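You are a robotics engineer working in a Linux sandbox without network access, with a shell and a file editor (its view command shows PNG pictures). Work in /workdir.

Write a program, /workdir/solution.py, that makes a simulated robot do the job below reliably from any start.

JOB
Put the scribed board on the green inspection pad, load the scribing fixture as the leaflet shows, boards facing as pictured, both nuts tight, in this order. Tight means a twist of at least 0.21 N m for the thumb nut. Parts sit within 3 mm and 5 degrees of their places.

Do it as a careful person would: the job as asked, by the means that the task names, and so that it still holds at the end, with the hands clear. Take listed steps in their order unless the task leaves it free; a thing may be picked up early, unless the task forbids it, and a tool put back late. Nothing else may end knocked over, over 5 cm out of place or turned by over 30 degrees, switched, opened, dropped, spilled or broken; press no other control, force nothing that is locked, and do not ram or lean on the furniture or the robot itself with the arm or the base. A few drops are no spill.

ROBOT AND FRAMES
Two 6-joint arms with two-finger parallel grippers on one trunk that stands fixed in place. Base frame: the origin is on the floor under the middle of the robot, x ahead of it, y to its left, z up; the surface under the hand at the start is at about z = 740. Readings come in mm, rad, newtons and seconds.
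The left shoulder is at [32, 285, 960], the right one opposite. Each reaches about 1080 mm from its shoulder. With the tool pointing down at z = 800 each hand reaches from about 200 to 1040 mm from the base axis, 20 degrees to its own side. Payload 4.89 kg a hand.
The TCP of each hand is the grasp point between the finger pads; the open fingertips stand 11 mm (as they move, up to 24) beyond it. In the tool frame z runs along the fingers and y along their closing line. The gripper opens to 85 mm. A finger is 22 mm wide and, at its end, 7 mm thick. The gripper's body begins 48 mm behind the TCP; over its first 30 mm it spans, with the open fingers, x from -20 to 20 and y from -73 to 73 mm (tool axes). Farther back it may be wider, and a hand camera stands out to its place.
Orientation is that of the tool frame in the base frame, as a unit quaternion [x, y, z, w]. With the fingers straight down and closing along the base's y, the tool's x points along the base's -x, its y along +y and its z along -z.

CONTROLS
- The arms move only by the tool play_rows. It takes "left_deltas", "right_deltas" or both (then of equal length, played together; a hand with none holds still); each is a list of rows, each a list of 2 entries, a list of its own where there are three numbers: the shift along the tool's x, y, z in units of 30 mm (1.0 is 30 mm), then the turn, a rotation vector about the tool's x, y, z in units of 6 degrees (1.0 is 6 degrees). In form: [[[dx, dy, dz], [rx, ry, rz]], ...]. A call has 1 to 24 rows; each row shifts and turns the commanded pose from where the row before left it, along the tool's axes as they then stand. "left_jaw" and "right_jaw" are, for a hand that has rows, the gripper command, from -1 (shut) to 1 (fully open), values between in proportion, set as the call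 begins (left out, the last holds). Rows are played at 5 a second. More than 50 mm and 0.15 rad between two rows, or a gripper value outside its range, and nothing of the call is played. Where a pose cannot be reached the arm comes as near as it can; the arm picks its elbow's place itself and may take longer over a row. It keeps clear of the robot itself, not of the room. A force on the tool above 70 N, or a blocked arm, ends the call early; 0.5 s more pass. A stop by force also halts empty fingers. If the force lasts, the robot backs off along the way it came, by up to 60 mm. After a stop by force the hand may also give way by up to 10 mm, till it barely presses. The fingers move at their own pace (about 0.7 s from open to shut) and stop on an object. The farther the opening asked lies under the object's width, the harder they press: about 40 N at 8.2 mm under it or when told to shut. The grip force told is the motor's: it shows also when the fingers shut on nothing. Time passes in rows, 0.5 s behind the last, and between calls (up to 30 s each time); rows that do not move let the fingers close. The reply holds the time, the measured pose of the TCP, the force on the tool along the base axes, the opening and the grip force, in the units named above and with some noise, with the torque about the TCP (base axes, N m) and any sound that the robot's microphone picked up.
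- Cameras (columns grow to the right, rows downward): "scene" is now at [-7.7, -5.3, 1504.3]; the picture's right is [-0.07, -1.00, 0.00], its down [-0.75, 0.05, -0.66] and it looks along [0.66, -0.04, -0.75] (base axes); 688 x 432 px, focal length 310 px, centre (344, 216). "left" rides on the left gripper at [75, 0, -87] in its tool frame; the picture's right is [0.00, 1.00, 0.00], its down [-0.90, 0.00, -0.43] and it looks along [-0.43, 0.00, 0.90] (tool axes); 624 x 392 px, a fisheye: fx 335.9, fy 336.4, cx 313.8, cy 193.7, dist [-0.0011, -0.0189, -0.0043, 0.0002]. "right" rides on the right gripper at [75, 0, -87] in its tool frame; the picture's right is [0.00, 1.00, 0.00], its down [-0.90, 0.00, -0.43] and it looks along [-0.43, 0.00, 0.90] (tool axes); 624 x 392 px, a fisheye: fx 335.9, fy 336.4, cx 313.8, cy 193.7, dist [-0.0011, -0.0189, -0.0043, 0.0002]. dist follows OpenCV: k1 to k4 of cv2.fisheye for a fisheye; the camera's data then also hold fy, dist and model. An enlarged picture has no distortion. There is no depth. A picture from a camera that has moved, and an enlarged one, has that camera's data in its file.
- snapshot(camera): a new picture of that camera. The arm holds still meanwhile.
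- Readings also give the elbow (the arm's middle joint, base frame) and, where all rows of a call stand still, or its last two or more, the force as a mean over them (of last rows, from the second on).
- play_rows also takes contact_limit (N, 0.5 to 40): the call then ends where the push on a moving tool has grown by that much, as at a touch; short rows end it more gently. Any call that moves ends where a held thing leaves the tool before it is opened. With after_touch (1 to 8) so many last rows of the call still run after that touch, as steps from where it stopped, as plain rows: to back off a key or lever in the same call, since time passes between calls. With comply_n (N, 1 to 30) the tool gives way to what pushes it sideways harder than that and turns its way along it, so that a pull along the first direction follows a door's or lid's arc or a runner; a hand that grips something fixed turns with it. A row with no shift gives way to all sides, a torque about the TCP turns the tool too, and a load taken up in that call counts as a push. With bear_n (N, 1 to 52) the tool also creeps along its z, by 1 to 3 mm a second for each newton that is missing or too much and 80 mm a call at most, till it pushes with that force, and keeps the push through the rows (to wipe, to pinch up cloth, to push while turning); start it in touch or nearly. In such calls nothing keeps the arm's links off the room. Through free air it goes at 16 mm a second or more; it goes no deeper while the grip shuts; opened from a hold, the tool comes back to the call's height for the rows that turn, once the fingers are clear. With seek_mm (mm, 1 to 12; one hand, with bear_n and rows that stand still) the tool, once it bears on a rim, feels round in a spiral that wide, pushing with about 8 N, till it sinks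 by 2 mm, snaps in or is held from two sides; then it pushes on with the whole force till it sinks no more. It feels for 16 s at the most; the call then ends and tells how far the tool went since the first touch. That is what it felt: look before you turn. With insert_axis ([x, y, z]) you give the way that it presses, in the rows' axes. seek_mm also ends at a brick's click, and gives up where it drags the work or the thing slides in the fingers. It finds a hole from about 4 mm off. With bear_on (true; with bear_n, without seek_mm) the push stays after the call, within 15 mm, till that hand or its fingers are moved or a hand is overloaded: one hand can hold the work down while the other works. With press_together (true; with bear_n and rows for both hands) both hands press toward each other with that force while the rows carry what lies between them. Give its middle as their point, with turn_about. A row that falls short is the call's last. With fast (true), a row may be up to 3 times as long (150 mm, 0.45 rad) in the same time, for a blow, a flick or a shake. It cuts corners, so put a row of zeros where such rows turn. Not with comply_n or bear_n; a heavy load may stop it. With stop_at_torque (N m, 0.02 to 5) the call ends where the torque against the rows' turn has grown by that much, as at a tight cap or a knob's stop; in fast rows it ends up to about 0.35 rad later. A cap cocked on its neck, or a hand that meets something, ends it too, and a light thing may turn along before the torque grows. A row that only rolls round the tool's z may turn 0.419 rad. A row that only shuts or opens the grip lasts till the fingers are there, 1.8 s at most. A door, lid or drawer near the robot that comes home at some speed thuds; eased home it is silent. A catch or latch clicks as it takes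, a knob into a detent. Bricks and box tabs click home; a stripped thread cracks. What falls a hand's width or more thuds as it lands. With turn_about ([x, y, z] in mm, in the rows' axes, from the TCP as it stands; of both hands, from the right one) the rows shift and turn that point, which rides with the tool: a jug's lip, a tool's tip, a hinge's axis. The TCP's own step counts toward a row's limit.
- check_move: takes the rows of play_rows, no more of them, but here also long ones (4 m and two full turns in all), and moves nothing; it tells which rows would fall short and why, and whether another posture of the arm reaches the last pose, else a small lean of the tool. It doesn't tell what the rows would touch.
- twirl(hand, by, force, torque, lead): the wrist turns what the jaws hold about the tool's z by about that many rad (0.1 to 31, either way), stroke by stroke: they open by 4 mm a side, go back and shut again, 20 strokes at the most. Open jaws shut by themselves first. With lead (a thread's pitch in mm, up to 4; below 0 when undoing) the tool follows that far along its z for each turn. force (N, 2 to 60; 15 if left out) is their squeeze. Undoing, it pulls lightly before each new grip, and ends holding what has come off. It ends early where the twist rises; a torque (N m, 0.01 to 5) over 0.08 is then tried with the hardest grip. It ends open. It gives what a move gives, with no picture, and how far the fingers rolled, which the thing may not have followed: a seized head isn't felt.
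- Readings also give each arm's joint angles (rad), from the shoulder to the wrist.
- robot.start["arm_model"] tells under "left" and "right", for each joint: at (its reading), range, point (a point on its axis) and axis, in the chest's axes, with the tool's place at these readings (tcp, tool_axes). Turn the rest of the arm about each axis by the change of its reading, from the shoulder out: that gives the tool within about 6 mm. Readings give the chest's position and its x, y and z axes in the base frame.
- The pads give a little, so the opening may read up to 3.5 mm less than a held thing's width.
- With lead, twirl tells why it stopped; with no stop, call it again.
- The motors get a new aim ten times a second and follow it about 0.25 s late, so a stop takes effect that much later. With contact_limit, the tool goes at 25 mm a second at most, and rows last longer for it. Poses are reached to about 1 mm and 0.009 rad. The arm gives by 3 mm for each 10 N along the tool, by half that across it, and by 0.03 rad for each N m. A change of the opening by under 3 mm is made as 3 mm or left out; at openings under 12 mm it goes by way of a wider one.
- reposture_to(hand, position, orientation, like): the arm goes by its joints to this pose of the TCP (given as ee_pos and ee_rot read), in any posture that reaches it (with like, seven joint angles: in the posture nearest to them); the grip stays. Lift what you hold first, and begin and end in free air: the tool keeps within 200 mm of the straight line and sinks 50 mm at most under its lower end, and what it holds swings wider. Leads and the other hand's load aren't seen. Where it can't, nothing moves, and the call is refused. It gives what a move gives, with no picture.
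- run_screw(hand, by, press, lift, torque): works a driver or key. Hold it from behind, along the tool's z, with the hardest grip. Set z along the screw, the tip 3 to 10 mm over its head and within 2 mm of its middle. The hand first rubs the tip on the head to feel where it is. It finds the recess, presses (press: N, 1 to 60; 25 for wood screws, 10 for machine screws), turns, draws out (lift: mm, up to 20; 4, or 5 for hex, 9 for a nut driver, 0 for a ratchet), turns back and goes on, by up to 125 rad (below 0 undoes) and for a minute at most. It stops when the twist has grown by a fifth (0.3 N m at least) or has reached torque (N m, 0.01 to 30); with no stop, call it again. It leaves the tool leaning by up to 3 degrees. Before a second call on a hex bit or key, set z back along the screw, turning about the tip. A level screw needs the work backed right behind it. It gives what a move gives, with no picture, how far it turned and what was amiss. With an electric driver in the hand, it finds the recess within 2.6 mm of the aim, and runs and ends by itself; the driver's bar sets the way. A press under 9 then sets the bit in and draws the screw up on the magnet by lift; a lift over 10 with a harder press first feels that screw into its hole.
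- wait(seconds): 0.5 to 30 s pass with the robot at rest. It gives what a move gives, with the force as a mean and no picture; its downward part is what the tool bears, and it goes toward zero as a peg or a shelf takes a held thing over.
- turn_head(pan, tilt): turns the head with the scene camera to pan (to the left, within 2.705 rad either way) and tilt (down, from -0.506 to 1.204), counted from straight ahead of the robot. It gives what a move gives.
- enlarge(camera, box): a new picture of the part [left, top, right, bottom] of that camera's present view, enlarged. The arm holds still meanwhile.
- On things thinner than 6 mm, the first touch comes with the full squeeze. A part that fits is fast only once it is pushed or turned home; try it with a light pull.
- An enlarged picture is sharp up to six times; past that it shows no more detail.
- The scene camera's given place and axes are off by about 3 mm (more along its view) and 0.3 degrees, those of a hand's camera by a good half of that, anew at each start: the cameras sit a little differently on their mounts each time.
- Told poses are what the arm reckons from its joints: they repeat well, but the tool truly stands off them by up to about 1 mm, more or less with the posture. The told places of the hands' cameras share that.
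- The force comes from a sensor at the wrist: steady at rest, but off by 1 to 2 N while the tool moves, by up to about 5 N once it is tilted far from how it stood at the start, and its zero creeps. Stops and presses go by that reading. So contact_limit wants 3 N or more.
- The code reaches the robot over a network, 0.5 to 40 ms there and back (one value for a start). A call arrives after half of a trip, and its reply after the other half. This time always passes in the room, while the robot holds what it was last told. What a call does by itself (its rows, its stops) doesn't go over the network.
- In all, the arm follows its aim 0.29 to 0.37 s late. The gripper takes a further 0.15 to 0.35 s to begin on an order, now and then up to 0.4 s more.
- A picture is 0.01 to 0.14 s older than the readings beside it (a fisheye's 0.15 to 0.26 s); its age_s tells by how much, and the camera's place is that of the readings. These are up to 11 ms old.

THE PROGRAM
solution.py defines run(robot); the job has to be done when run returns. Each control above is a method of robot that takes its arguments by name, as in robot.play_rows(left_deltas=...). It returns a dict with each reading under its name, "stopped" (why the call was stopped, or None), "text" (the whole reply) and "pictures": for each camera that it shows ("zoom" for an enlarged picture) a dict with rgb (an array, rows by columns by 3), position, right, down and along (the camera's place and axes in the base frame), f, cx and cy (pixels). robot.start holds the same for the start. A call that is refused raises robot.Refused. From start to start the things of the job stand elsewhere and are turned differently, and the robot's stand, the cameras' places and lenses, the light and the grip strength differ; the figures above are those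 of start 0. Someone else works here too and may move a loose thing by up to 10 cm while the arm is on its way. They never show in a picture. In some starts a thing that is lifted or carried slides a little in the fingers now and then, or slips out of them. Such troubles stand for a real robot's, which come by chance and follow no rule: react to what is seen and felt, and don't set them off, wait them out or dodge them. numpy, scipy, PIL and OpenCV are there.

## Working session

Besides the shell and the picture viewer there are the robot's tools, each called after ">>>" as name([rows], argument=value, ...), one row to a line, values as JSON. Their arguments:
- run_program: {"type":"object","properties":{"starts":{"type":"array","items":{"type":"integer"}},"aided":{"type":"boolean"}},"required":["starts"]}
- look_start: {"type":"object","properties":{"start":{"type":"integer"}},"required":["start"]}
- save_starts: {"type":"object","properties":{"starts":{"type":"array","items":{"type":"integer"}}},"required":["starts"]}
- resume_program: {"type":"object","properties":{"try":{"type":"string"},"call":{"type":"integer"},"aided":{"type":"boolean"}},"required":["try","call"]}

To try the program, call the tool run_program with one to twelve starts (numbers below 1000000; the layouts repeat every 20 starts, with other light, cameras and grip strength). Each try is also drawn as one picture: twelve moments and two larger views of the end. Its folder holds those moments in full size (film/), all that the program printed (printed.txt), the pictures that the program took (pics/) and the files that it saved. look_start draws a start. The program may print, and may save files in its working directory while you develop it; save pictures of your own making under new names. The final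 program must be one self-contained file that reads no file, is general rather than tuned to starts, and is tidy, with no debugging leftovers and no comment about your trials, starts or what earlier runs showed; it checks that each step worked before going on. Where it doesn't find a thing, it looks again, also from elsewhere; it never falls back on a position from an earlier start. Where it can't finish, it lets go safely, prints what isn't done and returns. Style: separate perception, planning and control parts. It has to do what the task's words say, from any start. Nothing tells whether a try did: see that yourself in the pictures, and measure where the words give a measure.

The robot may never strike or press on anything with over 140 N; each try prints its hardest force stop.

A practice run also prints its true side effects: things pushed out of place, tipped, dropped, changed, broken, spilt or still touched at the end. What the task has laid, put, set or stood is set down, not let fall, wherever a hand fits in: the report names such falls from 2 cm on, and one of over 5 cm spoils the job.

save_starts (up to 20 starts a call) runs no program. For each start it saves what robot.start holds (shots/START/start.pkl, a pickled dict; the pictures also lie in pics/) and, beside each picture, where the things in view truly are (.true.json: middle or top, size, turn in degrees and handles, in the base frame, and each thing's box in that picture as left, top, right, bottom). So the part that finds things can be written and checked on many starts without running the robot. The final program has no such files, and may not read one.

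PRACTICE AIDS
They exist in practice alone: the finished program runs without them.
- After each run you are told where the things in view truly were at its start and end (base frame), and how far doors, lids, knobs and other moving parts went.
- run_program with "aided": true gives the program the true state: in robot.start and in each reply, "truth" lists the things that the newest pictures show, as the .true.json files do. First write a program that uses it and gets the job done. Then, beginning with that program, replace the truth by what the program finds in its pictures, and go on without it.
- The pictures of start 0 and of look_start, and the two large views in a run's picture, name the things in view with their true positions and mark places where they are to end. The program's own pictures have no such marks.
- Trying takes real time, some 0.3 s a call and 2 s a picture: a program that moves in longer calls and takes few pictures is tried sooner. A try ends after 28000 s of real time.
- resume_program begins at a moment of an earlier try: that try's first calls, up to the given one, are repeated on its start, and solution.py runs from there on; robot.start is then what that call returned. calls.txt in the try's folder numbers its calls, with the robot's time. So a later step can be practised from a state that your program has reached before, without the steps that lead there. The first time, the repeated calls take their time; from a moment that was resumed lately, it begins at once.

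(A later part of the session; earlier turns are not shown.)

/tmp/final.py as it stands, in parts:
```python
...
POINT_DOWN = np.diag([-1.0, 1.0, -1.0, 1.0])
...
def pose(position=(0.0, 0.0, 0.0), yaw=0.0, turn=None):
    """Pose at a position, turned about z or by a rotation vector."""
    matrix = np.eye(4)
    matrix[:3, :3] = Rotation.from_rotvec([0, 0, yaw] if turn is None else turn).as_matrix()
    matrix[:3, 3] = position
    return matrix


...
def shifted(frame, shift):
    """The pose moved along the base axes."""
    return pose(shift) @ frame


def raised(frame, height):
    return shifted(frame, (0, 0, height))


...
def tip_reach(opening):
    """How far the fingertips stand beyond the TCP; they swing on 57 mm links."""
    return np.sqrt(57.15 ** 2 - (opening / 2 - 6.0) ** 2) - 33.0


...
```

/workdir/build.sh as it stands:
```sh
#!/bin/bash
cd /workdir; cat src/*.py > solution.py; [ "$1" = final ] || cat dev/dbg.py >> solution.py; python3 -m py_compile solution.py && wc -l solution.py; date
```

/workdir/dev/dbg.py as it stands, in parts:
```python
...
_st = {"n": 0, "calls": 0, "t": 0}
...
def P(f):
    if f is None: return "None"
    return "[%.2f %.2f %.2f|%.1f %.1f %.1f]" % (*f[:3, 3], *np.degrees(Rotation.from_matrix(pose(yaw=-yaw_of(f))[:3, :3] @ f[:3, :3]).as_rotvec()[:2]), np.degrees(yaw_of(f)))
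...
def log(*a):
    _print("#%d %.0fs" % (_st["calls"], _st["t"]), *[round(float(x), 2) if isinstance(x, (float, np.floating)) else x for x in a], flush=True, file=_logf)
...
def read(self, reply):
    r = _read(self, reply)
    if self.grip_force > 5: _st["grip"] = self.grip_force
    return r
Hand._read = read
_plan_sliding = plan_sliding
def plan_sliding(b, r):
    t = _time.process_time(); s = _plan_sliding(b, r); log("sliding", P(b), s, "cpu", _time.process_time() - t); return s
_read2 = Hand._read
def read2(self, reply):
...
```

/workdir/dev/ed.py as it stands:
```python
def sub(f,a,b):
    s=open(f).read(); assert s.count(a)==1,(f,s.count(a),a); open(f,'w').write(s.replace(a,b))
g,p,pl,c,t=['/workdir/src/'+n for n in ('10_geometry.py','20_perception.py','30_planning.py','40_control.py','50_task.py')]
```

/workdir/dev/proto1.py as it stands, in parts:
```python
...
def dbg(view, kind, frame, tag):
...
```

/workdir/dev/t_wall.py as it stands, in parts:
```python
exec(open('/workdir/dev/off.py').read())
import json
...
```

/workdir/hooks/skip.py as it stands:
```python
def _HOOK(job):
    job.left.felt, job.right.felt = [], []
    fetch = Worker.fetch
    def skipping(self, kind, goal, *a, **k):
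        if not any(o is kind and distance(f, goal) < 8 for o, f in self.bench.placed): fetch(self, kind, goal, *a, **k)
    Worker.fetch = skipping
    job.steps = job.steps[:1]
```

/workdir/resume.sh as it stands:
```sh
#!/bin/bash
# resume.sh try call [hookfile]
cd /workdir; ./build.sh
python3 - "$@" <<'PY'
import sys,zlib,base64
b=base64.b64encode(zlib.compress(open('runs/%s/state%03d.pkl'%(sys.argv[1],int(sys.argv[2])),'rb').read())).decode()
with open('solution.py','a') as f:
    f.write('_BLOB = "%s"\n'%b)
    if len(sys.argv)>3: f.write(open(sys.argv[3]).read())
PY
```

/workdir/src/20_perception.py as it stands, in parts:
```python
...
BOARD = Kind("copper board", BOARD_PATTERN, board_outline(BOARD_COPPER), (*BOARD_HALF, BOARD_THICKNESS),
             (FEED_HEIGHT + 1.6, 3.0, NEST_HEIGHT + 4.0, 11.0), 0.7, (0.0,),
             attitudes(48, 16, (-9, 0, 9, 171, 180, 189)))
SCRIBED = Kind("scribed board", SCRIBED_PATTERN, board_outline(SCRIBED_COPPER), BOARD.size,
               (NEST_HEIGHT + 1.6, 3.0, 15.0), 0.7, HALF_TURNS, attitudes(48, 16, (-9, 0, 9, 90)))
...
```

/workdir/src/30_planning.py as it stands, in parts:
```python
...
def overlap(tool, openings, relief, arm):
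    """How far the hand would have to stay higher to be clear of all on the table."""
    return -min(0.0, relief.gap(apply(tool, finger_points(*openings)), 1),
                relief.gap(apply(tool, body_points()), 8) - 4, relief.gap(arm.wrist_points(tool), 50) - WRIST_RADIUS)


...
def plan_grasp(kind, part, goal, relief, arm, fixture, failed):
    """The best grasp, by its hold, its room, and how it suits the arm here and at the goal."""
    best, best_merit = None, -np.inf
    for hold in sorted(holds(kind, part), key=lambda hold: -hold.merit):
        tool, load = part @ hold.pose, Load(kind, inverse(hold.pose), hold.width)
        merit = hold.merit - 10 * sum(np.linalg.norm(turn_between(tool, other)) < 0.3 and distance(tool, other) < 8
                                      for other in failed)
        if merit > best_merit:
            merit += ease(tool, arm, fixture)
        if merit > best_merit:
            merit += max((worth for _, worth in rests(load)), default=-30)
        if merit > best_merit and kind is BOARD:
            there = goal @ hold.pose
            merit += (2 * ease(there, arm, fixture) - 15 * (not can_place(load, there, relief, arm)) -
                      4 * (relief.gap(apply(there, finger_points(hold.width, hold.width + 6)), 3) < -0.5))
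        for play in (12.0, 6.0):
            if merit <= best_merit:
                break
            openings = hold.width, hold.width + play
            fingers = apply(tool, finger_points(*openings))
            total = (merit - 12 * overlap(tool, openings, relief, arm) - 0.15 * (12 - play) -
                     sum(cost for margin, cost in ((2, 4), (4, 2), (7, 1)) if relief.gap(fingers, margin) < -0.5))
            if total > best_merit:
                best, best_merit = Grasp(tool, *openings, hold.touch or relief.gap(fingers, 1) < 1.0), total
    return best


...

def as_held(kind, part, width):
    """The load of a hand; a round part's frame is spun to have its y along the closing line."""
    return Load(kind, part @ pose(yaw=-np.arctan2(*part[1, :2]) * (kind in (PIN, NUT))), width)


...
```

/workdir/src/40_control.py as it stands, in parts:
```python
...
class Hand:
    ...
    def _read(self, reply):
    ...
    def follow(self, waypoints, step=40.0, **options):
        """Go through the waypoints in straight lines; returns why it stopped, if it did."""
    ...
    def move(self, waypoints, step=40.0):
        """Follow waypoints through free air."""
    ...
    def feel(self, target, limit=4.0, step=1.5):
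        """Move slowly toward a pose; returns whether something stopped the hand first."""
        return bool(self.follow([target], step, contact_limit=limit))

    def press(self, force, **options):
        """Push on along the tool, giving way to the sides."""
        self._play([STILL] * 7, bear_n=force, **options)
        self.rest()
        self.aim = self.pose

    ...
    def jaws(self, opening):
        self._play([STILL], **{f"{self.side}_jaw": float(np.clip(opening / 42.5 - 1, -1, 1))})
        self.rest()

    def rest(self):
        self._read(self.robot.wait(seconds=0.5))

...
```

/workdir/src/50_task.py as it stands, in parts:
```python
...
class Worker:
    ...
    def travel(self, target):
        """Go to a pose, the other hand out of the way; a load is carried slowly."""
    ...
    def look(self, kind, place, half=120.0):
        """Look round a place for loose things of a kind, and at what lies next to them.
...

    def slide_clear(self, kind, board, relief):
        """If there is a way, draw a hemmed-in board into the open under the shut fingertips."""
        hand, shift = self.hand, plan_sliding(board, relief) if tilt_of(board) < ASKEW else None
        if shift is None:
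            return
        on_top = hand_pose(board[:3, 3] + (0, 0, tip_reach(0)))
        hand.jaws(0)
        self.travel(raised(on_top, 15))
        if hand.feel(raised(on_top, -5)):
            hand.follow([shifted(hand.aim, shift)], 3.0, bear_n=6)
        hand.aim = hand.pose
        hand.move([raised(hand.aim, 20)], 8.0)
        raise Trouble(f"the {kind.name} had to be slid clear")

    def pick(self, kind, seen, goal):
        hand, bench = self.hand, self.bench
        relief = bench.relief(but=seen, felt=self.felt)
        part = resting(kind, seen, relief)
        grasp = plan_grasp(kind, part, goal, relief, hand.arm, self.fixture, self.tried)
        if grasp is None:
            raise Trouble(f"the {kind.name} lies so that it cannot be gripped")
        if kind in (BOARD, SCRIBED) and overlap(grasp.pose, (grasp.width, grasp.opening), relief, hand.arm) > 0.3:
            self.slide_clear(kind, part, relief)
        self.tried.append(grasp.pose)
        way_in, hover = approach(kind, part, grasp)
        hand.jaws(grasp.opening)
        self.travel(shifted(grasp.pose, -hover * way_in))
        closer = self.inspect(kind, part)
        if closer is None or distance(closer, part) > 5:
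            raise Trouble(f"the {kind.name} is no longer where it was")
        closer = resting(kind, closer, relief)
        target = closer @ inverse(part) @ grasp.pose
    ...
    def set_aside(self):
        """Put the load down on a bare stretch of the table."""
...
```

```bash
cd /workdir && grep -v "checkpoint\|recognise nut\|recognise holder\|recognise mask" runs/043_start2/log.txt | cut -c1-260 | head -30
```

```text
#247 335s recognise board [694. 171.] 120.0 ['[606.84 232.04 760.74|-0.3 -0.1 -34.0] 1.00', '[639.63 286.61 760.97|0.3 0.0 147.0] 1.00', '[675.19 194.98 742.50|-0.1 0.5 -12.7] 1.00', '[756.70 49.58 767.20|-13.6 -24.0 101.2] 0.41'] cpu 2.06
#247 335s grasp copper board [675.19 194.98 742.50|0.0 0.0 -12.7] -> [675.75 197.46 764.01|0.0 25.0 77.3] dz 21.51 [54.0, 66.0, 1.0] ov 4.38 cpu 0.73
#247 335s sliding [675.19 194.98 742.50|0.0 0.0 -12.7] [ 7.5  12.99  0.  ] cpu 0.2
#251 346s feel True [0.01 0.22 4.57] [0.3 0.1 1.1]
#253 349s PRINT Trying again: the copper board had to be slid clear
#261 359s measure board None rel None [0.0, 0.0] tool None open 84.8
#265 363s recognise board [675. 195.] 120.0 ['[606.76 232.32 760.04|-0.2 0.5 -33.9] 1.00', '[639.60 287.12 760.19|-0.0 0.1 147.0] 1.00', '[675.50 195.80 742.04|0.1 0.3 -12.6] 1.00', '[678.04 313.17 764.93|-10.2 11.5 -117.5] 0.34'] cpu 2.19
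#265 363s grasp copper board [675.50 195.80 742.04|0.0 0.0 -12.6] -> [676.69 201.12 763.55|-0.0 25.0 -102.6] dz 21.51 [54.0, 60.0, 1.0] ov 4.65 cpu 0.71
#265 363s sliding [675.50 195.80 742.04|0.0 0.0 -12.6] [ 7.5  12.99  0.  ] cpu 0.2
#269 373s feel True [0.5  0.5  4.83] [0.  0.4 1.3]
#271 377s PRINT Trying again: the copper board had to be slid clear
#279 387s measure board None rel None [0.0, 0.0] tool None open 84.8
#283 391s recognise board [675. 196.] 120.0 ['[607.06 232.43 758.97|0.7 0.2 -34.0] 1.00', '[640.04 287.43 759.35|-0.4 -0.3 147.1] 1.00', '[676.49 196.22 740.81|0.4 -0.4 -12.5] 1.00', '[678.18 312.97 765.28|-10.8 12.4 -117.2] 0.34'] cpu 2.36
#283 391s grasp copper board [676.49 196.22 740.81|0.0 0.0 -12.5] -> [676.80 197.64 762.32|-0.0 25.0 -102.5] dz 21.51 [54.0, 60.0, 1.0] ov 4.62 cpu 0.73
#283 391s sliding [676.49 196.22 740.81|0.0 0.0 -12.5] [ 3.11 11.59  0.  ] cpu 0.2
#287 401s feel True [ 0.01 -0.42  6.26] [ 0.2 -0.5  1.5]
#289 405s PRINT Trying again: the copper board had to be slid clear
#297 415s measure board None rel None [0.0, 0.12] tool None open 85.3
#301 419s recognise board [676. 196.] 120.0 ['[640.06 287.86 758.05|-0.8 -0.6 147.2] 1.00', '[606.96 232.55 757.99|1.1 -0.4 -34.0] 1.00', '[676.75 196.81 739.86|0.3 -0.8 -12.5] 1.00', '[678.82 313.73 764.68|-11.3 18.4 -114.7] 0.34'] cpu 2.47
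#301 419s grasp copper board [676.75 196.81 741.60|0.0 0.0 -12.5] -> [677.06 198.23 763.11|-0.0 25.0 -102.5] dz 21.51 [54.0, 60.0, 1.0] ov 3.83 cpu 0.75
#301 419s sliding [676.75 196.81 741.60|0.0 0.0 -12.5] [ 3.11 11.59  0.  ] cpu 0.22
#305 429s feel True [-0.35  0.19  5.47] [0.5 0.4 0.6]
#307 433s PRINT Trying again: the copper board had to be slid clear
#315 443s measure board None rel None [0.0, 0.0] tool None open 85.3
#319 447s recognise board [677. 197.] 120.0 ['[639.81 287.79 758.99|-0.5 -0.9 147.3] 1.00', '[606.83 232.71 758.67|1.0 -0.9 -34.1] 1.00', '[676.61 197.69 740.71|0.2 -0.5 -12.4] 1.00', '[678.04 312.96 767.08|-12.4 23.3 -113.0] 0.32'] cpu 2.29
#319 447s grasp copper board [676.61 197.69 740.71|0.0 0.0 -12.4] -> [676.92 199.11 762.22|-0.0 25.0 -102.4] dz 21.51 [54.0, 60.0, 1.0] ov 4.43 cpu 0.73
#319 447s sliding [676.61 197.69 740.71|0.0 0.0 -12.4] [ 6.   10.39  0.  ] cpu 0.21
#323 457s feel True [-0.31 -0.79  6.26] [ 1.  -0.1  1. ]
#325 460s PRINT Trying again: the copper board had to be slid clear
#333 471s measure board None rel None [0.0, 0.12] tool None open 85.3
```

```bash
cd /workdir && cat > hooks/slideexp.py <<'E'
def _HOOK(job):
    def where(w):
        w.hand.robot.snapshot(camera="left")
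        return [(t["centre"], t["yaw"]) for t in _st["truth"] if "copper" in t["name"] and t["centre"][2] < 750]
    def steps():
        w = job.left; hand = w.hand
        hand._read(hand.robot.start); hand.aim = hand.pose
        log("at", P(hand.pose @ POINT_DOWN), where(w))
        for force, shift in ((6, (5, 9, 0)), (6, (-5, -9, 0)), (15, (5, 9, 0)), (15, (-5, -9, 0)), (15, (-9, 5, 0)), (15, (9, -5, 0))):
            hand.press(force)
            hand.follow([shifted(hand.aim, shift)], 1.5, bear_n=force)
            log("slid", force, shift, P(hand.pose @ POINT_DOWN), hand.force, where(w))
            hand.aim = hand.pose
        hand.move([raised(hand.aim, 20)], 8.0)
    job.steps = [("x", steps)]
    job.stand_clear = lambda: None
E
./resume.sh 041_start2 241 hooks/slideexp.py
```

```text
2223 solution.py
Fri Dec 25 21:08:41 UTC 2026
```

>>> resume_program(try="043_start2", call=251, aided=true)

```text
start 2: the program ran to its end; ended at 380 s after 27 calls; force stops 0; side effects: none; picture: runs/044_start2/film.png
truly, at the start (base frame, mm): scribed board middle [679.0, 30.0, 765.0], turned -90.0 degrees; green inspection pad top [565.0, 30.0, 742.0], turned 90.0 degrees; small copper board middle [673.0, 342.0, 759.0], turned -119.0 degrees; small copper board middle [640.0, 287.0, 759.0], turned 57.0 degrees; small copper board middle [607.0, 232.0, 759.0], turned -124.0 degrees; small copper board middle [611.0, 379.0, 759.0], turned 62.0 degrees; small copper board middle [578.0, 324.0, 759.0], turned -120.0 degrees; small copper board middle [545.0, 269.0, 759.0], turned 56.0 degrees; window mask middle [865.0, -351.0, 755.0], turned 123.0 degrees; locating pin middle [607.0, -133.0, 766.0], turned 111.0 degrees; locating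 pin middle [623.0, -175.0, 766.0], turned 111.0 degrees; thumb nut middle [741.0, -78.0, 761.0], turned -73.0 degrees; thumb nut middle [638.0, -310.0, 747.0], turned 12.0 degrees; pin holder middle [633.0, -200.0, 748.0], turned -69.0 degrees; feed plate middle [609.0, 306.0, 749.0], turned -121.0 degrees; leaflet middle [924.0, 58.0, 873.0], turned -88.0 degrees
truly, at the end (base frame, mm): scribed board middle [565.0, 30.0, 743.0], turned 90.0 degrees; green inspection pad top [565.0, 30.0, 742.0], turned 90.0 degrees; small copper board middle [673.0, 342.0, 759.0], turned -119.0 degrees; small copper board middle [640.0, 287.0, 759.0], turned 57.0 degrees; small copper board middle [607.0, 232.0, 759.0], turned -124.0 degrees; small copper board middle [751.0, 30.0, 765.0], turned -90.0 degrees; small copper board middle [674.0, 195.0, 741.0], turned -103.0 degrees; small copper board middle [751.0, -34.0, 765.0], turned -90.0 degrees; window mask middle [865.0, -351.0, 755.0], turned 123.0 degrees; locating pin middle [607.0, -133.0, 766.0], turned 111.0 degrees; locating pin middle [623.0, -175.0, 766.0], turned 111.0 degrees; thumb nut middle [515.0, -170.0, 747.0], turned -58.0 degrees; thumb nut middle [638.0, -310.0, 747.0], turned 12.0 degrees; feed plate middle [609.0, 306.0, 749.0], turned -121.0 degrees; leaflet middle [924.0, 58.0, 873.0], turned -88.0 degrees; pin holder middle [633.0, -200.0, 748.0], turned -69.0 degrees
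```

```bash
cd /workdir && cat runs/044_start2/log.txt | cut -c1-260 | head -30
```

```text
#242 0s at [675.10 195.10 765.80|-0.0 0.1 -0.2] [([675.0, 195.0, 741.0], -103.0)]
#244 349s press (6,) {} [675.30 195.10 765.70|-0.0 0.0 -0.2] [-0.4  0.2  5.4]
#246 351s slid 6 (5, 9, 0) [680.10 203.10 765.80|-0.2 0.1 -0.2] [-1.3 -2.3  4.5] [([676.0, 195.0, 741.0], -103.0)]
#248 354s press (6,) {} [680.30 203.50 765.80|-0.1 -0.0 -0.2] [-0.7 -1.3  5.2]
#250 356s slid 6 (-5, -9, 0) [676.00 196.20 765.70|0.1 -0.1 -0.2] [1.6 1.9 4.6] [([676.0, 195.0, 741.0], -103.0)]
#252 359s press (15,) {} [676.10 195.40 765.60|0.1 -0.1 -0.1] [-0.9  2.8 13.9]
#254 362s slid 15 (5, 9, 0) [680.10 201.30 765.50|-0.3 -0.0 -0.3] [-3.2 -6.5 13.8] [([676.0, 196.0, 741.0], -103.0)]
#256 365s press (15,) {} [680.20 202.20 765.30|-0.2 -0.0 -0.3] [-3.1 -2.7 14.3]
#257 367s MISS left [2.9 4.5 0.1] [675.20 193.20 765.30|-0.2 -0.0 -0.3]
#258 367s slid 15 (-5, -9, 0) [678.10 197.70 765.40|0.5 -0.3 -0.1] [ 3.7  6.7 14.1] [([676.0, 196.0, 741.0], -103.0)]
#260 370s press (15,) {} [677.50 196.50 765.60|0.2 -0.3 -0.1] [ 3.   3.8 14.9]
#262 372s slid 15 (-9, 5, 0) [669.80 198.40 765.50|-0.2 -0.6 -0.2] [ 7.4 -2.7 15. ] [([674.0, 195.0, 741.0], -103.0)]
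#264 375s press (15,) {} [668.80 198.80 765.60|-0.1 -0.5 -0.2] [ 4.2 -1.3 14.7]
#265 378s MISS left [-3.8  2.  -0.1] [677.80 193.80 765.60|-0.1 -0.5 -0.2]
#266 378s slid 15 (9, -5, 0) [674.00 195.80 765.50|0.2 0.2 -0.2] [-6.2  4.  14.2] [([674.0, 195.0, 741.0], -103.0)]
#267 379s MISS left [ 1.4 -1.1 -5.8] [674.00 195.80 785.50|0.2 0.2 -0.2]
```

```bash
cd /workdir && cat > hooks/slideexp.py <<'E'
def _HOOK(job):
    def where(w):
        w.hand.robot.snapshot(camera="left")
        return [(t["centre"], t["yaw"]) for t in _st["truth"] if "copper" in t["name"] and t["centre"][2] < 750]
    def steps():
        w = job.left; hand = w.hand
        hand._read(hand.robot.start); hand.aim = hand.pose
        hand.move([raised(hand.aim, 30)], 8.0)
        for lean, opening, shift in ((25, 0, (5, 9, 0)), (45, 0, (5, 9, 0)), (45, 14, (5, 9, 0)), (58, 14, (5, 9, 0))):
            c = np.array(where(w)[0][0]) + (0, 0, 0.6)
            hand.jaws(opening)
            tool = pose(c, np.radians(0)) @ pose(turn=(0, -np.radians(lean), 0)) @ POINT_DOWN
            down = -tool[2, :3]
            tool = tool @ pose(-np.array([11 * np.sign(down[0]), 0, tip_reach(opening)]))
            w.travel(raised(tool, 15))
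            hand.feel(raised(tool, -5), limit=6.0)
            hand.rest()
            log("touch", lean, opening, hand.pose[2, 3] - tool[2, 3], hand.force)
            hand.aim = hand.pose
            hand.follow([raised(hand.aim, -1.0), shifted(hand.aim, np.add(shift, (0, 0, -1.0)))], 1.5)
            log("slid", shift, P(hand.pose @ POINT_DOWN), hand.force, where(w))
            hand.aim = hand.pose
            hand.move([raised(hand.aim, 30)], 8.0)
    job.steps = [("x", steps)]
    job.stand_clear = lambda: None
E
./resume.sh 041_start2 241 hooks/slideexp.py
```

```text
2223 solution.py
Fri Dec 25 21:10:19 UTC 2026
```

>>> resume_program(try="043_start2", call=251, aided=true)

```text
start 2: the program ran to its end; ended at 397 s after 37 calls; force stops 0; side effects: none; picture: runs/045_start2/film.png
truly, at the start (base frame, mm): scribed board middle [679.0, 30.0, 765.0], turned -90.0 degrees; green inspection pad top [565.0, 30.0, 742.0], turned 90.0 degrees; small copper board middle [673.0, 342.0, 759.0], turned -119.0 degrees; small copper board middle [640.0, 287.0, 759.0], turned 57.0 degrees; small copper board middle [607.0, 232.0, 759.0], turned -124.0 degrees; small copper board middle [611.0, 379.0, 759.0], turned 62.0 degrees; small copper board middle [578.0, 324.0, 759.0], turned -120.0 degrees; small copper board middle [545.0, 269.0, 759.0], turned 56.0 degrees; window mask middle [865.0, -351.0, 755.0], turned 123.0 degrees; locating pin middle [607.0, -133.0, 766.0], turned 111.0 degrees; locating pin middle [623.0, -175.0, 766.0], turned 111.0 degrees; thumb nut middle [741.0, -78.0, 761.0], turned -73.0 degrees; thumb nut middle [638.0, -310.0, 747.0], turned 12.0 degrees; pin holder middle [633.0, -200.0, 748.0], turned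 -69.0 degrees; feed plate middle [609.0, 306.0, 749.0], turned -121.0 degrees; leaflet middle [924.0, 58.0, 873.0], turned -88.0 degrees
truly, at the end (base frame, mm): scribed board middle [565.0, 30.0, 743.0], turned 90.0 degrees; green inspection pad top [565.0, 30.0, 742.0], turned 90.0 degrees; small copper board middle [673.0, 342.0, 759.0], turned -119.0 degrees; small copper board middle [640.0, 287.0, 759.0], turned 57.0 degrees; small copper board middle [607.0, 232.0, 759.0], turned -124.0 degrees; small copper board middle [751.0, 30.0, 765.0], turned -90.0 degrees; small copper board middle [676.0, 196.0, 741.0], turned -103.0 degrees; small copper board middle [751.0, -34.0, 765.0], turned -90.0 degrees; window mask middle [865.0, -351.0, 755.0], turned 123.0 degrees; locating pin middle [607.0, -133.0, 766.0], turned 111.0 degrees; locating pin middle [623.0, -175.0, 766.0], turned 111.0 degrees; thumb nut middle [515.0, -170.0, 747.0], turned -58.0 degrees; thumb nut middle [638.0, -310.0, 747.0], turned 12.0 degrees; feed plate middle [609.0, 306.0, 749.0], turned -121.0 degrees; leaflet middle [924.0, 58.0, 873.0], turned -88.0 degrees; pin holder middle [633.0, -200.0, 748.0], turned -69.0 degrees
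```

```bash
cd /workdir && cat runs/045_start2/log.txt | cut -c1-260 | head -30
```

```text
#247 355s feel True [ 0.   -0.1   5.55] [1.4 0.3 2.1]
#248 356s touch 25 0 0.55 [1.8 0.4 1.5]
#250 358s slid (5, 9, 0) [679.30 203.80 768.40|-0.1 -24.8 -0.1] [ 0.6 -0.7  2.9] [([675.0, 195.0, 741.0], -103.0)]
#256 367s feel True [0.48 0.5  5.57] [2.9 1.7 2.4]
#257 368s touch 45 0 0.67 [3.1 1.8 2.1]
#259 371s slid (5, 9, 0) [670.50 204.40 766.60|-0.1 -45.0 0.2] [1.5 0.  3.4] [([676.0, 196.0, 741.0], -103.0)]
#265 380s feel True [0.19 0.2  5.45] [2.8 1.5 2.3]
#266 381s touch 45 14 0.45 [2.8 1.3 2. ]
#268 383s slid (5, 9, 0) [671.50 204.90 766.90|-0.2 -45.4 0.2] [1.  0.2 2.8] [([676.0, 196.0, 741.0], -103.0)]
#274 392s feel True [1.04 0.6  9.78] [2.6 2.6 0.7]
#275 392s touch 58 14 4.88 [2.4 2.6 0.8]
#277 395s slid (5, 9, 0) [667.40 206.00 768.00|0.3 -57.2 -0.1] [3.5 1.7 3.7] [([676.0, 196.0, 741.0], -103.0)]
```

```bash
cd /workdir && cat > hooks/slideexp.py <<'E'
def _HOOK(job):
    def where(w):
        w.hand.robot.snapshot(camera="left")
        return [(t["centre"], t["yaw"]) for t in _st["truth"] if "copper" in t["name"] and t["centre"][2] < 750 and abs(t["centre"][0] - 675) + abs(t["centre"][1] - 195) > 15]
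    def steps():
        w = job.left; hand = w.hand
        b = [f for f in w.look(BOARD, np.array([640., 287, 760])) if f[2, 3] > 755 and f[1, 3] > 220][0]
        w.pick(BOARD, b, b); w.set_aside()
        for lean, opening, shift in ((0, 0, (0, 12, 0)), (0, 14, (0, -12, 0)), (25, 0, (0, 12, 0)), (45, 0, (0, -12, 0))):
            c = np.array(where(w)[0][0]) + (0, 0, 0.6)
            hand.jaws(opening)
            tool = pose(c, np.radians(0)) @ pose(turn=(0, -np.radians(lean), 0)) @ POINT_DOWN
            down = -tool[2, :3]
            tool = tool @ pose(-np.array([11 * np.sign(round(down[0], 3)), 0, tip_reach(opening)]))
            w.travel(raised(tool, 15))
            hand.feel(raised(tool, -5), limit=6.0)
            hand.rest()
            log("touch", lean, opening, hand.pose[2, 3] - tool[2, 3], hand.force, c)
            hand.aim = hand.pose
            hand.follow([raised(hand.aim, -1.5), shifted(hand.aim, np.add(shift, (0, 0, -1.5)))], 1.5)
            log("slid", shift, P(hand.pose @ POINT_DOWN), hand.force, where(w))
            hand.aim = hand.pose
            hand.move([raised(hand.aim, 30)], 8.0)
    job.left.felt = []
    job.steps = [("x", steps)]
    job.stand_clear = lambda: None
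E
./resume.sh 041_start2 241 hooks/slideexp.py
```

```text
2223 solution.py
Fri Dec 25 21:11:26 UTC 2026
```

>>> resume_program(try="041_start2", call=241, aided=true)

```text
start 2: the program ran to its end; ended at 403 s after 55 calls; force stops 0; side effects: none; picture: runs/046_start2/film.png
truly, at the start (base frame, mm): scribed board middle [679.0, 30.0, 765.0], turned -90.0 degrees; green inspection pad top [565.0, 30.0, 742.0], turned 90.0 degrees; small copper board middle [673.0, 342.0, 759.0], turned -119.0 degrees; small copper board middle [640.0, 287.0, 759.0], turned 57.0 degrees; small copper board middle [607.0, 232.0, 759.0], turned -124.0 degrees; small copper board middle [611.0, 379.0, 759.0], turned 62.0 degrees; small copper board middle [578.0, 324.0, 759.0], turned -120.0 degrees; small copper board middle [545.0, 269.0, 759.0], turned 56.0 degrees; window mask middle [865.0, -351.0, 755.0], turned 123.0 degrees; locating pin middle [607.0, -133.0, 766.0], turned 111.0 degrees; locating pin middle [623.0, -175.0, 766.0], turned 111.0 degrees; thumb nut middle [741.0, -78.0, 761.0], turned -73.0 degrees; thumb nut middle [638.0, -310.0, 747.0], turned 12.0 degrees; pin holder middle [633.0, -200.0, 748.0], turned -69.0 degrees; feed plate middle [609.0, 306.0, 749.0], turned -121.0 degrees; leaflet middle [924.0, 58.0, 873.0], turned -88.0 degrees
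truly, at the end (base frame, mm): scribed board middle [565.0, 30.0, 743.0], turned 90.0 degrees; green inspection pad top [565.0, 30.0, 742.0], turned 90.0 degrees; small copper board middle [673.0, 342.0, 759.0], turned -119.0 degrees; small copper board middle [640.0, 287.0, 759.0], turned 57.0 degrees; small copper board middle [475.0, 411.0, 741.0], turned -90.0 degrees; small copper board middle [751.0, 30.0, 765.0], turned -90.0 degrees; small copper board middle [675.0, 195.0, 741.0], turned -103.0 degrees; small copper board middle [751.0, -34.0, 765.0], turned -90.0 degrees; window mask middle [865.0, -351.0, 755.0], turned 123.0 degrees; locating pin middle [607.0, -133.0, 766.0], turned 111.0 degrees; locating pin middle [623.0, -175.0, 766.0], turned 111.0 degrees; thumb nut middle [515.0, -170.0, 747.0], turned -58.0 degrees; thumb nut middle [638.0, -310.0, 747.0], turned 12.0 degrees; feed plate middle [609.0, 306.0, 749.0], turned -121.0 degrees
#296 Stopped: the left hand did not arrive: out of reach. Not done: x.
```

```bash
cd /workdir && cat runs/046_start2/log.txt | cut -c1-200 | grep "touch\|slid\|PRINT"
```

```text
#271 370s touch 0 0 0.27 [0.3 0.6 1.3] [475.  410.  741.6]
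#273 373s slid (0, 12, 0) [475.50 421.40 765.70|-0.5 0.1 0.1] [-0.3 -3.3  6.1] [([475.0, 411.0, 741.0], -90.0)]
#280 383s touch 0 14 0.26 [0.2 0.1 1.2] [475.  411.  741.6]
#282 385s slid (0, -12, 0) [474.80 400.90 765.80|0.6 -0.2 0.1] [1.3 2.8 5. ] [([475.0, 410.0, 741.0], -90.0)]
#289 396s touch 25 0 0.05 [1.6 1.1 2.1] [475.  410.  741.6]
#291 398s slid (0, 12, 0) [474.10 419.80 768.10|-0.5 -24.8 0.1] [ 1.4 -2.6  5.6] [([475.0, 411.0, 741.0], -90.0)]
#296 404s PRINT Stopped: the left hand did not arrive: out of reach. Not done: x.
```

```bash
cd /workdir && cat > /tmp/e2.py <<'E'
import sys,re; sys.path.insert(0,'/workdir/dev')
from ed import *
s=open(pl).read(); a=s.index('def plan_sliding'); b=s.index('def as_held'); open(pl,'w').write(s[:a]+s[b:])
s=open(t).read(); a=s.index('    def slide_clear'); b=s.index('    def pick('); open(t,'w').write(s[:a]+s[b:])
sub(t,'''        if kind in (BOARD, SCRIBED) and overlap(grasp.pose, (grasp.width, grasp.opening), relief, hand.arm) > 0.3:
            self.slide_clear(kind, part, relief)
''','')
sub(pl,'''        for play in (12.0, 6.0):
            if merit <= best_merit:
''','''        for play, risk in ((12.0, 0.0), (6.0, 0.9), (3.0, 9.0)):
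            if merit - risk <= best_merit:
''')
sub(pl,'''- 0.15 * (12 - play) -''','''- risk -''')
s=open('/workdir/dev/dbg.py').read(); a=s.index('_plan_sliding ='); b=s.index('_read2 ='); open('/workdir/dev/dbg.py','w').write(s[:a]+s[b:])
E
python3 /tmp/e2.py && ./resume.sh 041_start18 263 hooks/skip.py
```

```text
2184 solution.py
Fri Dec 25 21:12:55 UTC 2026
```

>>> resume_program(try="041_start18", call=263, aided=true)

```text
start 18: the program ran to its end; ended at 694 s after 217 calls; force stops 0; side effects: none; picture: runs/047_start18/film.png
truly, at the start (base frame, mm): scribed board middle [679.0, -20.0, 765.0], turned -90.0 degrees; green inspection pad top [565.0, -20.0, 742.0], turned 90.0 degrees; small copper board middle [768.0, 374.0, 759.0], turned -110.0 degrees; small copper board middle [744.0, 314.0, 759.0], turned 66.0 degrees; small copper board middle [720.0, 255.0, 759.0], turned -115.0 degrees; small copper board middle [701.0, 401.0, 759.0], turned 71.0 degrees; small copper board middle [677.0, 341.0, 759.0], turned -111.0 degrees; small copper board middle [654.0, 282.0, 759.0], turned 65.0 degrees; window mask middle [811.0, -389.0, 755.0], turned 170.0 degrees; locating pin middle [556.0, -197.0, 766.0], turned 63.0 degrees; locating pin middle [535.0, -237.0, 766.0], turned 63.0 degrees; thumb nut middle [766.0, -183.0, 747.0], turned -80.0 degrees; thumb nut middle [758.0, -238.0, 747.0], turned -1.0 degrees; pin holder middle [523.0, -261.0, 748.0], turned -117.0 degrees; feed plate middle [711.0, 328.0, 749.0], turned -112.0 degrees
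truly, at the end (base frame, mm): scribed board middle [565.0, -21.0, 743.0], turned -90.0 degrees; green inspection pad top [565.0, -20.0, 742.0], turned 90.0 degrees; small copper board middle [755.0, 86.0, 755.0], turned -90.0 degrees; small copper board middle [744.0, 301.0, 757.0], turned 69.0 degrees; small copper board middle [709.0, 264.0, 759.0], turned -113.0 degrees; small copper board middle [697.0, 277.0, 755.0], turned -21.0 degrees; small copper board middle [751.0, -84.0, 765.0], turned -90.0 degrees; small copper board middle [751.0, -20.0, 765.0], turned -90.0 degrees; window mask middle [811.0, -389.0, 755.0], turned 170.0 degrees; locating pin middle [556.0, -197.0, 766.0], turned 63.0 degrees; locating pin middle [535.0, -237.0, 766.0], turned 63.0 degrees; thumb nut middle [766.0, -183.0, 747.0], turned -80.0 degrees; thumb nut middle [758.0, -238.0, 747.0], turned -1.0 degrees; pin holder middle [523.0, -261.0, 748.0], turned -117.0 degrees
#278 Trying again: the copper board is not between the fingers
#301 Trying again: the copper board is not between the fingers
#324 Trying again: the copper board is not between the fingers
#346 Trying again: the copper board is not between the fingers
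#367 Trying again: the copper board is not between the fingers
#388 Trying again: the fingers do not get down to the copper board
#411 Trying again: the copper board is not between the fingers
#435 Trying again: the copper board is not between the fingers
#458 Trying again: the copper board is not between the fingers
#478 Trying again: the fingers do not get down to the copper board
#478 Stopped: the fingers do not get down to the copper board. Not done: six boards in the nests.
```

```bash
cd /workdir && grep -v "checkpoint\|recognise nut\|recognise holder\|recognise mask\|measure" runs/047_start18/log.txt | cut -c1-260 | head -60
```

```text
#269 397s recognise board [751.  44.] 120.0 ['[755.43 87.65 753.76|0.5 -0.6 -1.3] 1.00', '[751.25 -20.45 763.37|-0.8 -0.6 -0.1] 1.00', '[750.69 -73.22 762.72|-1.0 -0.8 -0.4] 0.58'] cpu 2.33
#269 397s grasp copper board [755.43 87.65 756.06|0.0 0.0 -1.3] -> [755.04 87.66 779.84|0.0 25.0 -1.3] dz 23.78 [38.0, 44.0, 1.0] ov 4.52 cpu 0.85
#275 408s feel False [0.34 0.01 0.53] [0.1 0.8 1.7]
#276 410s feel True [0.44 0.01 5.53] [0.4 0.7 2.4]
#278 412s PRINT Trying again: the copper board is not between the fingers
#290 426s recognise board [755.  88.] 120.0 ['[755.03 87.51 754.69|-0.0 -0.2 -1.2] 1.00', '[750.76 -20.13 764.72|-0.3 0.1 -0.3] 1.00'] cpu 0.32
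#290 426s grasp copper board [755.03 87.51 756.06|0.0 0.0 -1.2] -> [750.42 87.60 779.84|0.0 25.0 178.8] dz 23.78 [38.0, 44.0, 1.0] ov 4.51 cpu 0.9
#298 442s feel False [-0.38  0.05 -0.63] [-0.6  0.8 -1.9]
#299 443s feel True [-0.68  0.05  5.47] [-0.4  1.  -0.6]
#301 446s PRINT Trying again: the copper board is not between the fingers
#314 465s recognise board [755.  88.] 120.0 ['[754.76 86.53 755.68|0.0 0.1 -0.5] 1.00', '[750.90 -20.02 765.44|-0.0 0.3 -0.3] 1.00'] cpu 0.31
#314 465s grasp copper board [754.76 86.53 755.68|0.0 0.0 -0.5] -> [764.36 86.44 779.45|0.0 25.0 -0.5] dz 23.78 [38.0, 41.0, 1.0] ov 5.63 cpu 0.86
#321 475s feel False [ 0.16 -0.19  0.89] [0.  0.6 2. ]
#322 477s feel True [-0.04 -0.09  6.09] [0.2 0.6 2.8]
#324 479s PRINT Trying again: the copper board is not between the fingers
#336 492s recognise board [755.  87.] 120.0 ['[754.91 86.76 754.97|-0.1 -0.2 -0.5] 1.00', '[750.55 -19.95 765.17|-0.1 0.1 -0.2] 1.00'] cpu 0.31
#336 492s grasp copper board [754.91 86.76 756.06|0.0 0.0 -0.5] -> [750.30 86.80 779.84|0.0 -25.0 -0.5] dz 23.78 [38.0, 41.0, 1.0] ov 5.22 cpu 0.98
#343 503s feel False [0.37 0.07 0.21] [-0.6  0.5 -1.6]
#344 505s feel True [0.27 0.27 5.81] [-0.2  0.5 -0.8]
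#346 507s PRINT Trying again: the copper board is not between the fingers
#358 520s recognise board [755.  87.] 120.0 ['[754.84 86.61 754.60|-0.0 -0.3 -0.5] 1.00', '[751.06 -20.56 764.26|-0.6 0.3 -0.3] 1.00'] cpu 0.35
#358 520s grasp copper board [754.84 86.61 756.06|0.0 0.0 -0.5] -> [754.45 86.62 779.84|0.0 25.0 -0.5] dz 23.78 [38.0, 41.0, 1.0] ov 5.23 cpu 1.12
#364 530s feel False [0.11 0.16 0.39] [0.3 0.5 1.8]
#365 531s feel True [0.21 0.16 5.59] [0.1 0.9 2.8]
#367 534s PRINT Trying again: the copper board is not between the fingers
#379 548s recognise board [755.  87.] 120.0 ['[750.55 -19.62 765.95|0.2 0.4 -0.4] 1.00', '[754.21 86.71 756.33|0.1 0.2 -0.4] 0.97'] cpu 0.34
#379 548s grasp copper board [754.21 86.71 756.33|0.0 0.0 -0.4] -> [754.21 86.71 774.99|0.0 0.0 -0.4] dz 18.65 [38.0, 41.0, 1.0] ov 7.1 cpu 1.05
#387 559s feel True [-0.39  0.18  1.99] [-0.4  0.3  1.6]
#388 560s feel True [-0.39  0.18  9.99] [0.  0.3 0.9]
#388 560s PRINT Trying again: the fingers do not get down to the copper board
#400 574s recognise board [754.  87.] 120.0 ['[754.72 86.57 756.08|-0.0 0.0 -0.4] 1.00', '[750.42 -19.81 766.04|0.1 0.3 -0.3] 1.00'] cpu 0.37
#400 574s grasp copper board [754.72 86.57 756.08|0.0 0.0 -0.4] -> [740.12 86.68 779.86|0.0 25.0 179.6] dz 23.78 [38.0, 41.0, 1.0] ov 5.19 cpu 1.09
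#408 590s feel False [-0.18 -0.16  0.66] [-0.7  0.3 -1.9]
#409 591s feel True [-0.28 -0.26  5.96] [-0.3  0.5 -1.1]
#411 593s PRINT Trying again: the copper board is not between the fingers
#424 612s recognise board [755.  87.] 120.0 ['[754.70 86.55 756.00|-0.2 -0.0 -0.5] 1.00', '[750.32 -19.67 766.28|0.2 0.4 -0.4] 1.00'] cpu 0.37
#424 612s grasp copper board [754.70 86.55 756.00|0.0 0.0 -0.5] -> [764.30 86.47 779.77|0.0 25.0 -0.5] dz 23.78 [38.0, 41.0, 1.0] ov 5.31 cpu 1.2
#432 624s feel False [0.81 0.21 0.42] [0.1 0.6 1.9]
#433 626s feel True [0.41 0.11 5.82] [0.4 0.6 2.2]
#435 628s PRINT Trying again: the copper board is not between the fingers
#447 642s recognise board [755.  87.] 120.0 ['[754.48 86.59 756.46|-0.2 0.1 -0.4] 1.00', '[750.02 -19.38 766.70|0.5 0.5 -0.4] 1.00'] cpu 0.37
#447 642s grasp copper board [754.48 86.59 756.46|0.0 0.0 -0.4] -> [739.87 86.70 780.24|0.0 -25.0 -0.4] dz 23.78 [38.0, 41.0, 1.0] ov 4.82 cpu 1.26
#455 654s feel False [ 0.26  0.19 -0.21] [-0.2  0.2 -2. ]
#456 655s feel True [0.06 0.19 5.89] [ 0.   0.1 -1.7]
#458 658s PRINT Trying again: the copper board is not between the fingers
#470 671s recognise board [754.  87.] 120.0 ['[754.92 86.61 755.42|0.2 -0.2 -0.4] 1.00', '[750.80 -20.16 764.91|-0.2 0.2 -0.3] 1.00'] cpu 0.4
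#470 671s grasp copper board [754.92 86.61 755.42|0.0 0.0 -0.4] -> [754.92 86.61 774.08|0.0 0.0 179.6] dz 18.65 [38.0, 41.0, 1.0] ov 8.01 cpu 1.16
#477 686s feel True [ 0.05 -0.18  2.08] [0.1 0.1 0.9]
#478 687s feel True [ 0.05 -0.18 10.08] [0.  0.1 0.7]
#478 687s PRINT Trying again: the fingers do not get down to the copper board
#478 687s PRINT Stopped: the fingers do not get down to the copper board. Not done: six boards in the nests.
```

```bash
cd /workdir && ./resume.sh 041_start2 241 hooks/skip.py
```

```text
2184 solution.py
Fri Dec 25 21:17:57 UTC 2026
```

>>> resume_program(try="041_start2", call=241, aided=true)

```text
start 2: the program ran to its end; ended at 629 s after 203 calls; force stops 0; side effects: none; picture: runs/048_start2/film.png
truly, at the start (base frame, mm): scribed board middle [679.0, 30.0, 765.0], turned -90.0 degrees; green inspection pad top [565.0, 30.0, 742.0], turned 90.0 degrees; small copper board middle [673.0, 342.0, 759.0], turned -119.0 degrees; small copper board middle [640.0, 287.0, 759.0], turned 57.0 degrees; small copper board middle [607.0, 232.0, 759.0], turned -124.0 degrees; small copper board middle [611.0, 379.0, 759.0], turned 62.0 degrees; small copper board middle [578.0, 324.0, 759.0], turned -120.0 degrees; small copper board middle [545.0, 269.0, 759.0], turned 56.0 degrees; window mask middle [865.0, -351.0, 755.0], turned 123.0 degrees; locating pin middle [607.0, -133.0, 766.0], turned 111.0 degrees; locating pin middle [623.0, -175.0, 766.0], turned 111.0 degrees; thumb nut middle [741.0, -78.0, 761.0], turned -73.0 degrees; thumb nut middle [638.0, -310.0, 747.0], turned 12.0 degrees; pin holder middle [633.0, -200.0, 748.0], turned -69.0 degrees; feed plate middle [609.0, 306.0, 749.0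], turned -121.0 degrees; leaflet middle [924.0, 58.0, 873.0], turned -88.0 degrees
truly, at the end (base frame, mm): scribed board middle [565.0, 30.0, 743.0], turned 90.0 degrees; green inspection pad top [565.0, 30.0, 742.0], turned 90.0 degrees; small copper board middle [672.0, 342.0, 759.0], turned -119.0 degrees; small copper board middle [640.0, 287.0, 759.0], turned 57.0 degrees; small copper board middle [606.0, 232.0, 759.0], turned -124.0 degrees; small copper board middle [751.0, 30.0, 765.0], turned -90.0 degrees; small copper board middle [675.0, 195.0, 741.0], turned -103.0 degrees; small copper board middle [751.0, -34.0, 765.0], turned -90.0 degrees; window mask middle [865.0, -351.0, 755.0], turned 123.0 degrees; locating pin middle [607.0, -133.0, 766.0], turned 111.0 degrees; locating pin middle [623.0, -175.0, 766.0], turned 111.0 degrees; thumb nut middle [515.0, -170.0, 747.0], turned -58.0 degrees; thumb nut middle [638.0, -310.0, 747.0], turned 12.0 degrees; feed plate middle [609.0, 306.0, 749.0], turned -121.0 degrees
#256 Trying again: the copper board is not between the fingers
#278 Trying again: the copper board is not between the fingers
#299 Trying again: the fingers do not get down to the copper board
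#319 Trying again: the fingers do not get down to the copper board
#340 Trying again: the copper board is not between the fingers
#360 Trying again: the fingers do not get down to the copper board
#381 Trying again: the fingers do not get down to the copper board
#400 Trying again: the fingers do not get down to the copper board
#421 Trying again: the copper board is not between the fingers
#443 Trying again: the fingers do not get down to the copper board
#443 Stopped: the fingers do not get down to the copper board. Not done: six boards in the nests.
```

```bash
cd /workdir && grep -v "checkpoint\|recognise\|measure" runs/048_start2/log.txt | cut -c1-260 | head -50
```

```text
#247 335s grasp copper board [675.15 195.07 742.30|0.0 0.0 -12.7] -> [676.35 200.39 763.81|-0.0 25.0 -102.7] dz 21.51 [54.0, 57.0, 1.0] ov 3.45 cpu 0.94
#253 347s feel False [ 0.23 -0.26  0.57] [-1.2  0.4  0.9]
#254 349s feel True [ 0.43 -0.46  8.57] [-1.1  0.   0. ]
#256 351s PRINT Trying again: the copper board is not between the fingers
#268 366s grasp copper board [675.81 194.95 740.80|0.0 0.0 -12.8] -> [678.12 205.16 761.42|0.0 45.0 77.2] dz 20.63 [54.0, 57.0, 1.0] ov 5.07 cpu 0.94
#275 380s feel False [0.04 0.4  0.2 ] [1.9 3.2 1.6]
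#276 381s feel True [0.14 0.6  7.8 ] [2.4 3.4 1.7]
#278 383s PRINT Trying again: the copper board is not between the fingers
#290 398s grasp copper board [675.49 195.08 741.74|0.0 0.0 -12.8] -> [676.05 197.56 763.25|-0.0 25.0 77.2] dz 21.51 [54.0, 66.0, 1.0] ov 5.14 cpu 1.04
#298 413s feel False [ 0.35 -0.59  1.01] [1.3 1.5 4.4]
#299 414s feel True [ 0.45 -0.69  9.01] [1.3 1.8 2.4]
#299 414s PRINT Trying again: the fingers do not get down to the copper board
#311 429s grasp copper board [675.43 195.22 741.49|0.0 0.0 -12.7] -> [676.87 201.61 763.00|-0.0 -25.0 -102.7] dz 21.51 [54.0, 66.0, 1.0] ov 6.72 cpu 1.2
#318 443s feel True [ 0.58 -0.52  1.33] [1.6 1.4 2.2]
#319 445s feel True [ 0.58 -0.52  9.33] [1.5 1.3 2. ]
#319 445s PRINT Trying again: the fingers do not get down to the copper board
#331 460s grasp copper board [675.56 195.52 740.87|0.0 0.0 -12.8] -> [677.89 205.81 762.39|0.0 25.0 77.2] dz 21.51 [54.0, 66.0, 1.0] ov 8.53 cpu 1.09
#337 473s feel False [0.05 0.59 0.94] [1.5 0.9 4.5]
#338 474s feel True [0.05 0.59 8.84] [1.2 1.5 2.1]
#340 476s PRINT Trying again: the copper board is not between the fingers
#352 491s grasp copper board [675.01 195.32 742.58|0.0 0.0 -12.7] -> [677.98 208.44 764.09|0.0 25.0 -102.7] dz 21.51 [54.0, 66.0, 1.0] ov 6.82 cpu 1.08
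#359 505s feel False [-0.01 -0.29  1.14] [-0.6 -0.1  1.1]
#360 506s feel True [-0.01 -0.29  9.04] [-1.1 -0.4  0.4]
#360 506s PRINT Trying again: the fingers do not get down to the copper board
#372 521s grasp copper board [675.57 195.41 741.60|0.0 0.0 -12.7] -> [665.43 197.70 765.38|0.0 25.0 -12.7] dz 23.78 [38.0, 41.0, 1.0] ov 9.21 cpu 1.13
#380 534s feel True [ 0.32 -0.29  2.68] [-1.6  0.2 -0.6]
#381 535s feel True [ 0.32 -0.19 10.68] [-1.7  0.2 -0.3]
#381 535s PRINT Trying again: the fingers do not get down to the copper board
#393 548s grasp copper board [675.50 195.37 741.10|0.0 0.0 -12.7] -> [665.36 197.66 764.88|-0.0 25.0 -12.7] dz 23.78 [38.0, 41.0, 1.0] ov 9.71 cpu 1.2
#399 559s feel True [ 0.03 -0.42  2.56] [-0.6  0.9 -0.5]
#400 560s feel True [ 0.03 -0.32 10.46] [-1.1  1.  -0.2]
#400 560s PRINT Trying again: the fingers do not get down to the copper board
#412 574s grasp copper board [675.60 195.23 740.77|0.0 0.0 -12.8] -> [677.04 201.61 762.29|-0.0 -25.0 -102.8] dz 21.51 [54.0, 66.0, 1.0] ov 9.9 cpu 1.1
#418 587s feel False [ 0.34 -0.09  0.95] [1.2 1.3 2.7]
#419 588s feel True [0.04 0.01 8.95] [2.7 1.1 2.4]
#421 590s PRINT Trying again: the copper board is not between the fingers
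#433 606s grasp copper board [675.23 194.98 741.68|0.0 0.0 -12.7] -> [676.45 200.37 762.30|-0.0 45.0 -102.7] dz 20.63 [54.0, 66.0, 1.0] ov 9.05 cpu 1.12
#442 622s feel True [ 0.67 -0.7   1.75] [-2.   0.1 -0.9]
#443 624s feel True [ 0.77 -0.8   9.65] [-1.5 -0.1 -1.2]
#443 624s PRINT Trying again: the fingers do not get down to the copper board
#443 624s PRINT Stopped: the fingers do not get down to the copper board. Not done: six boards in the nests.
```

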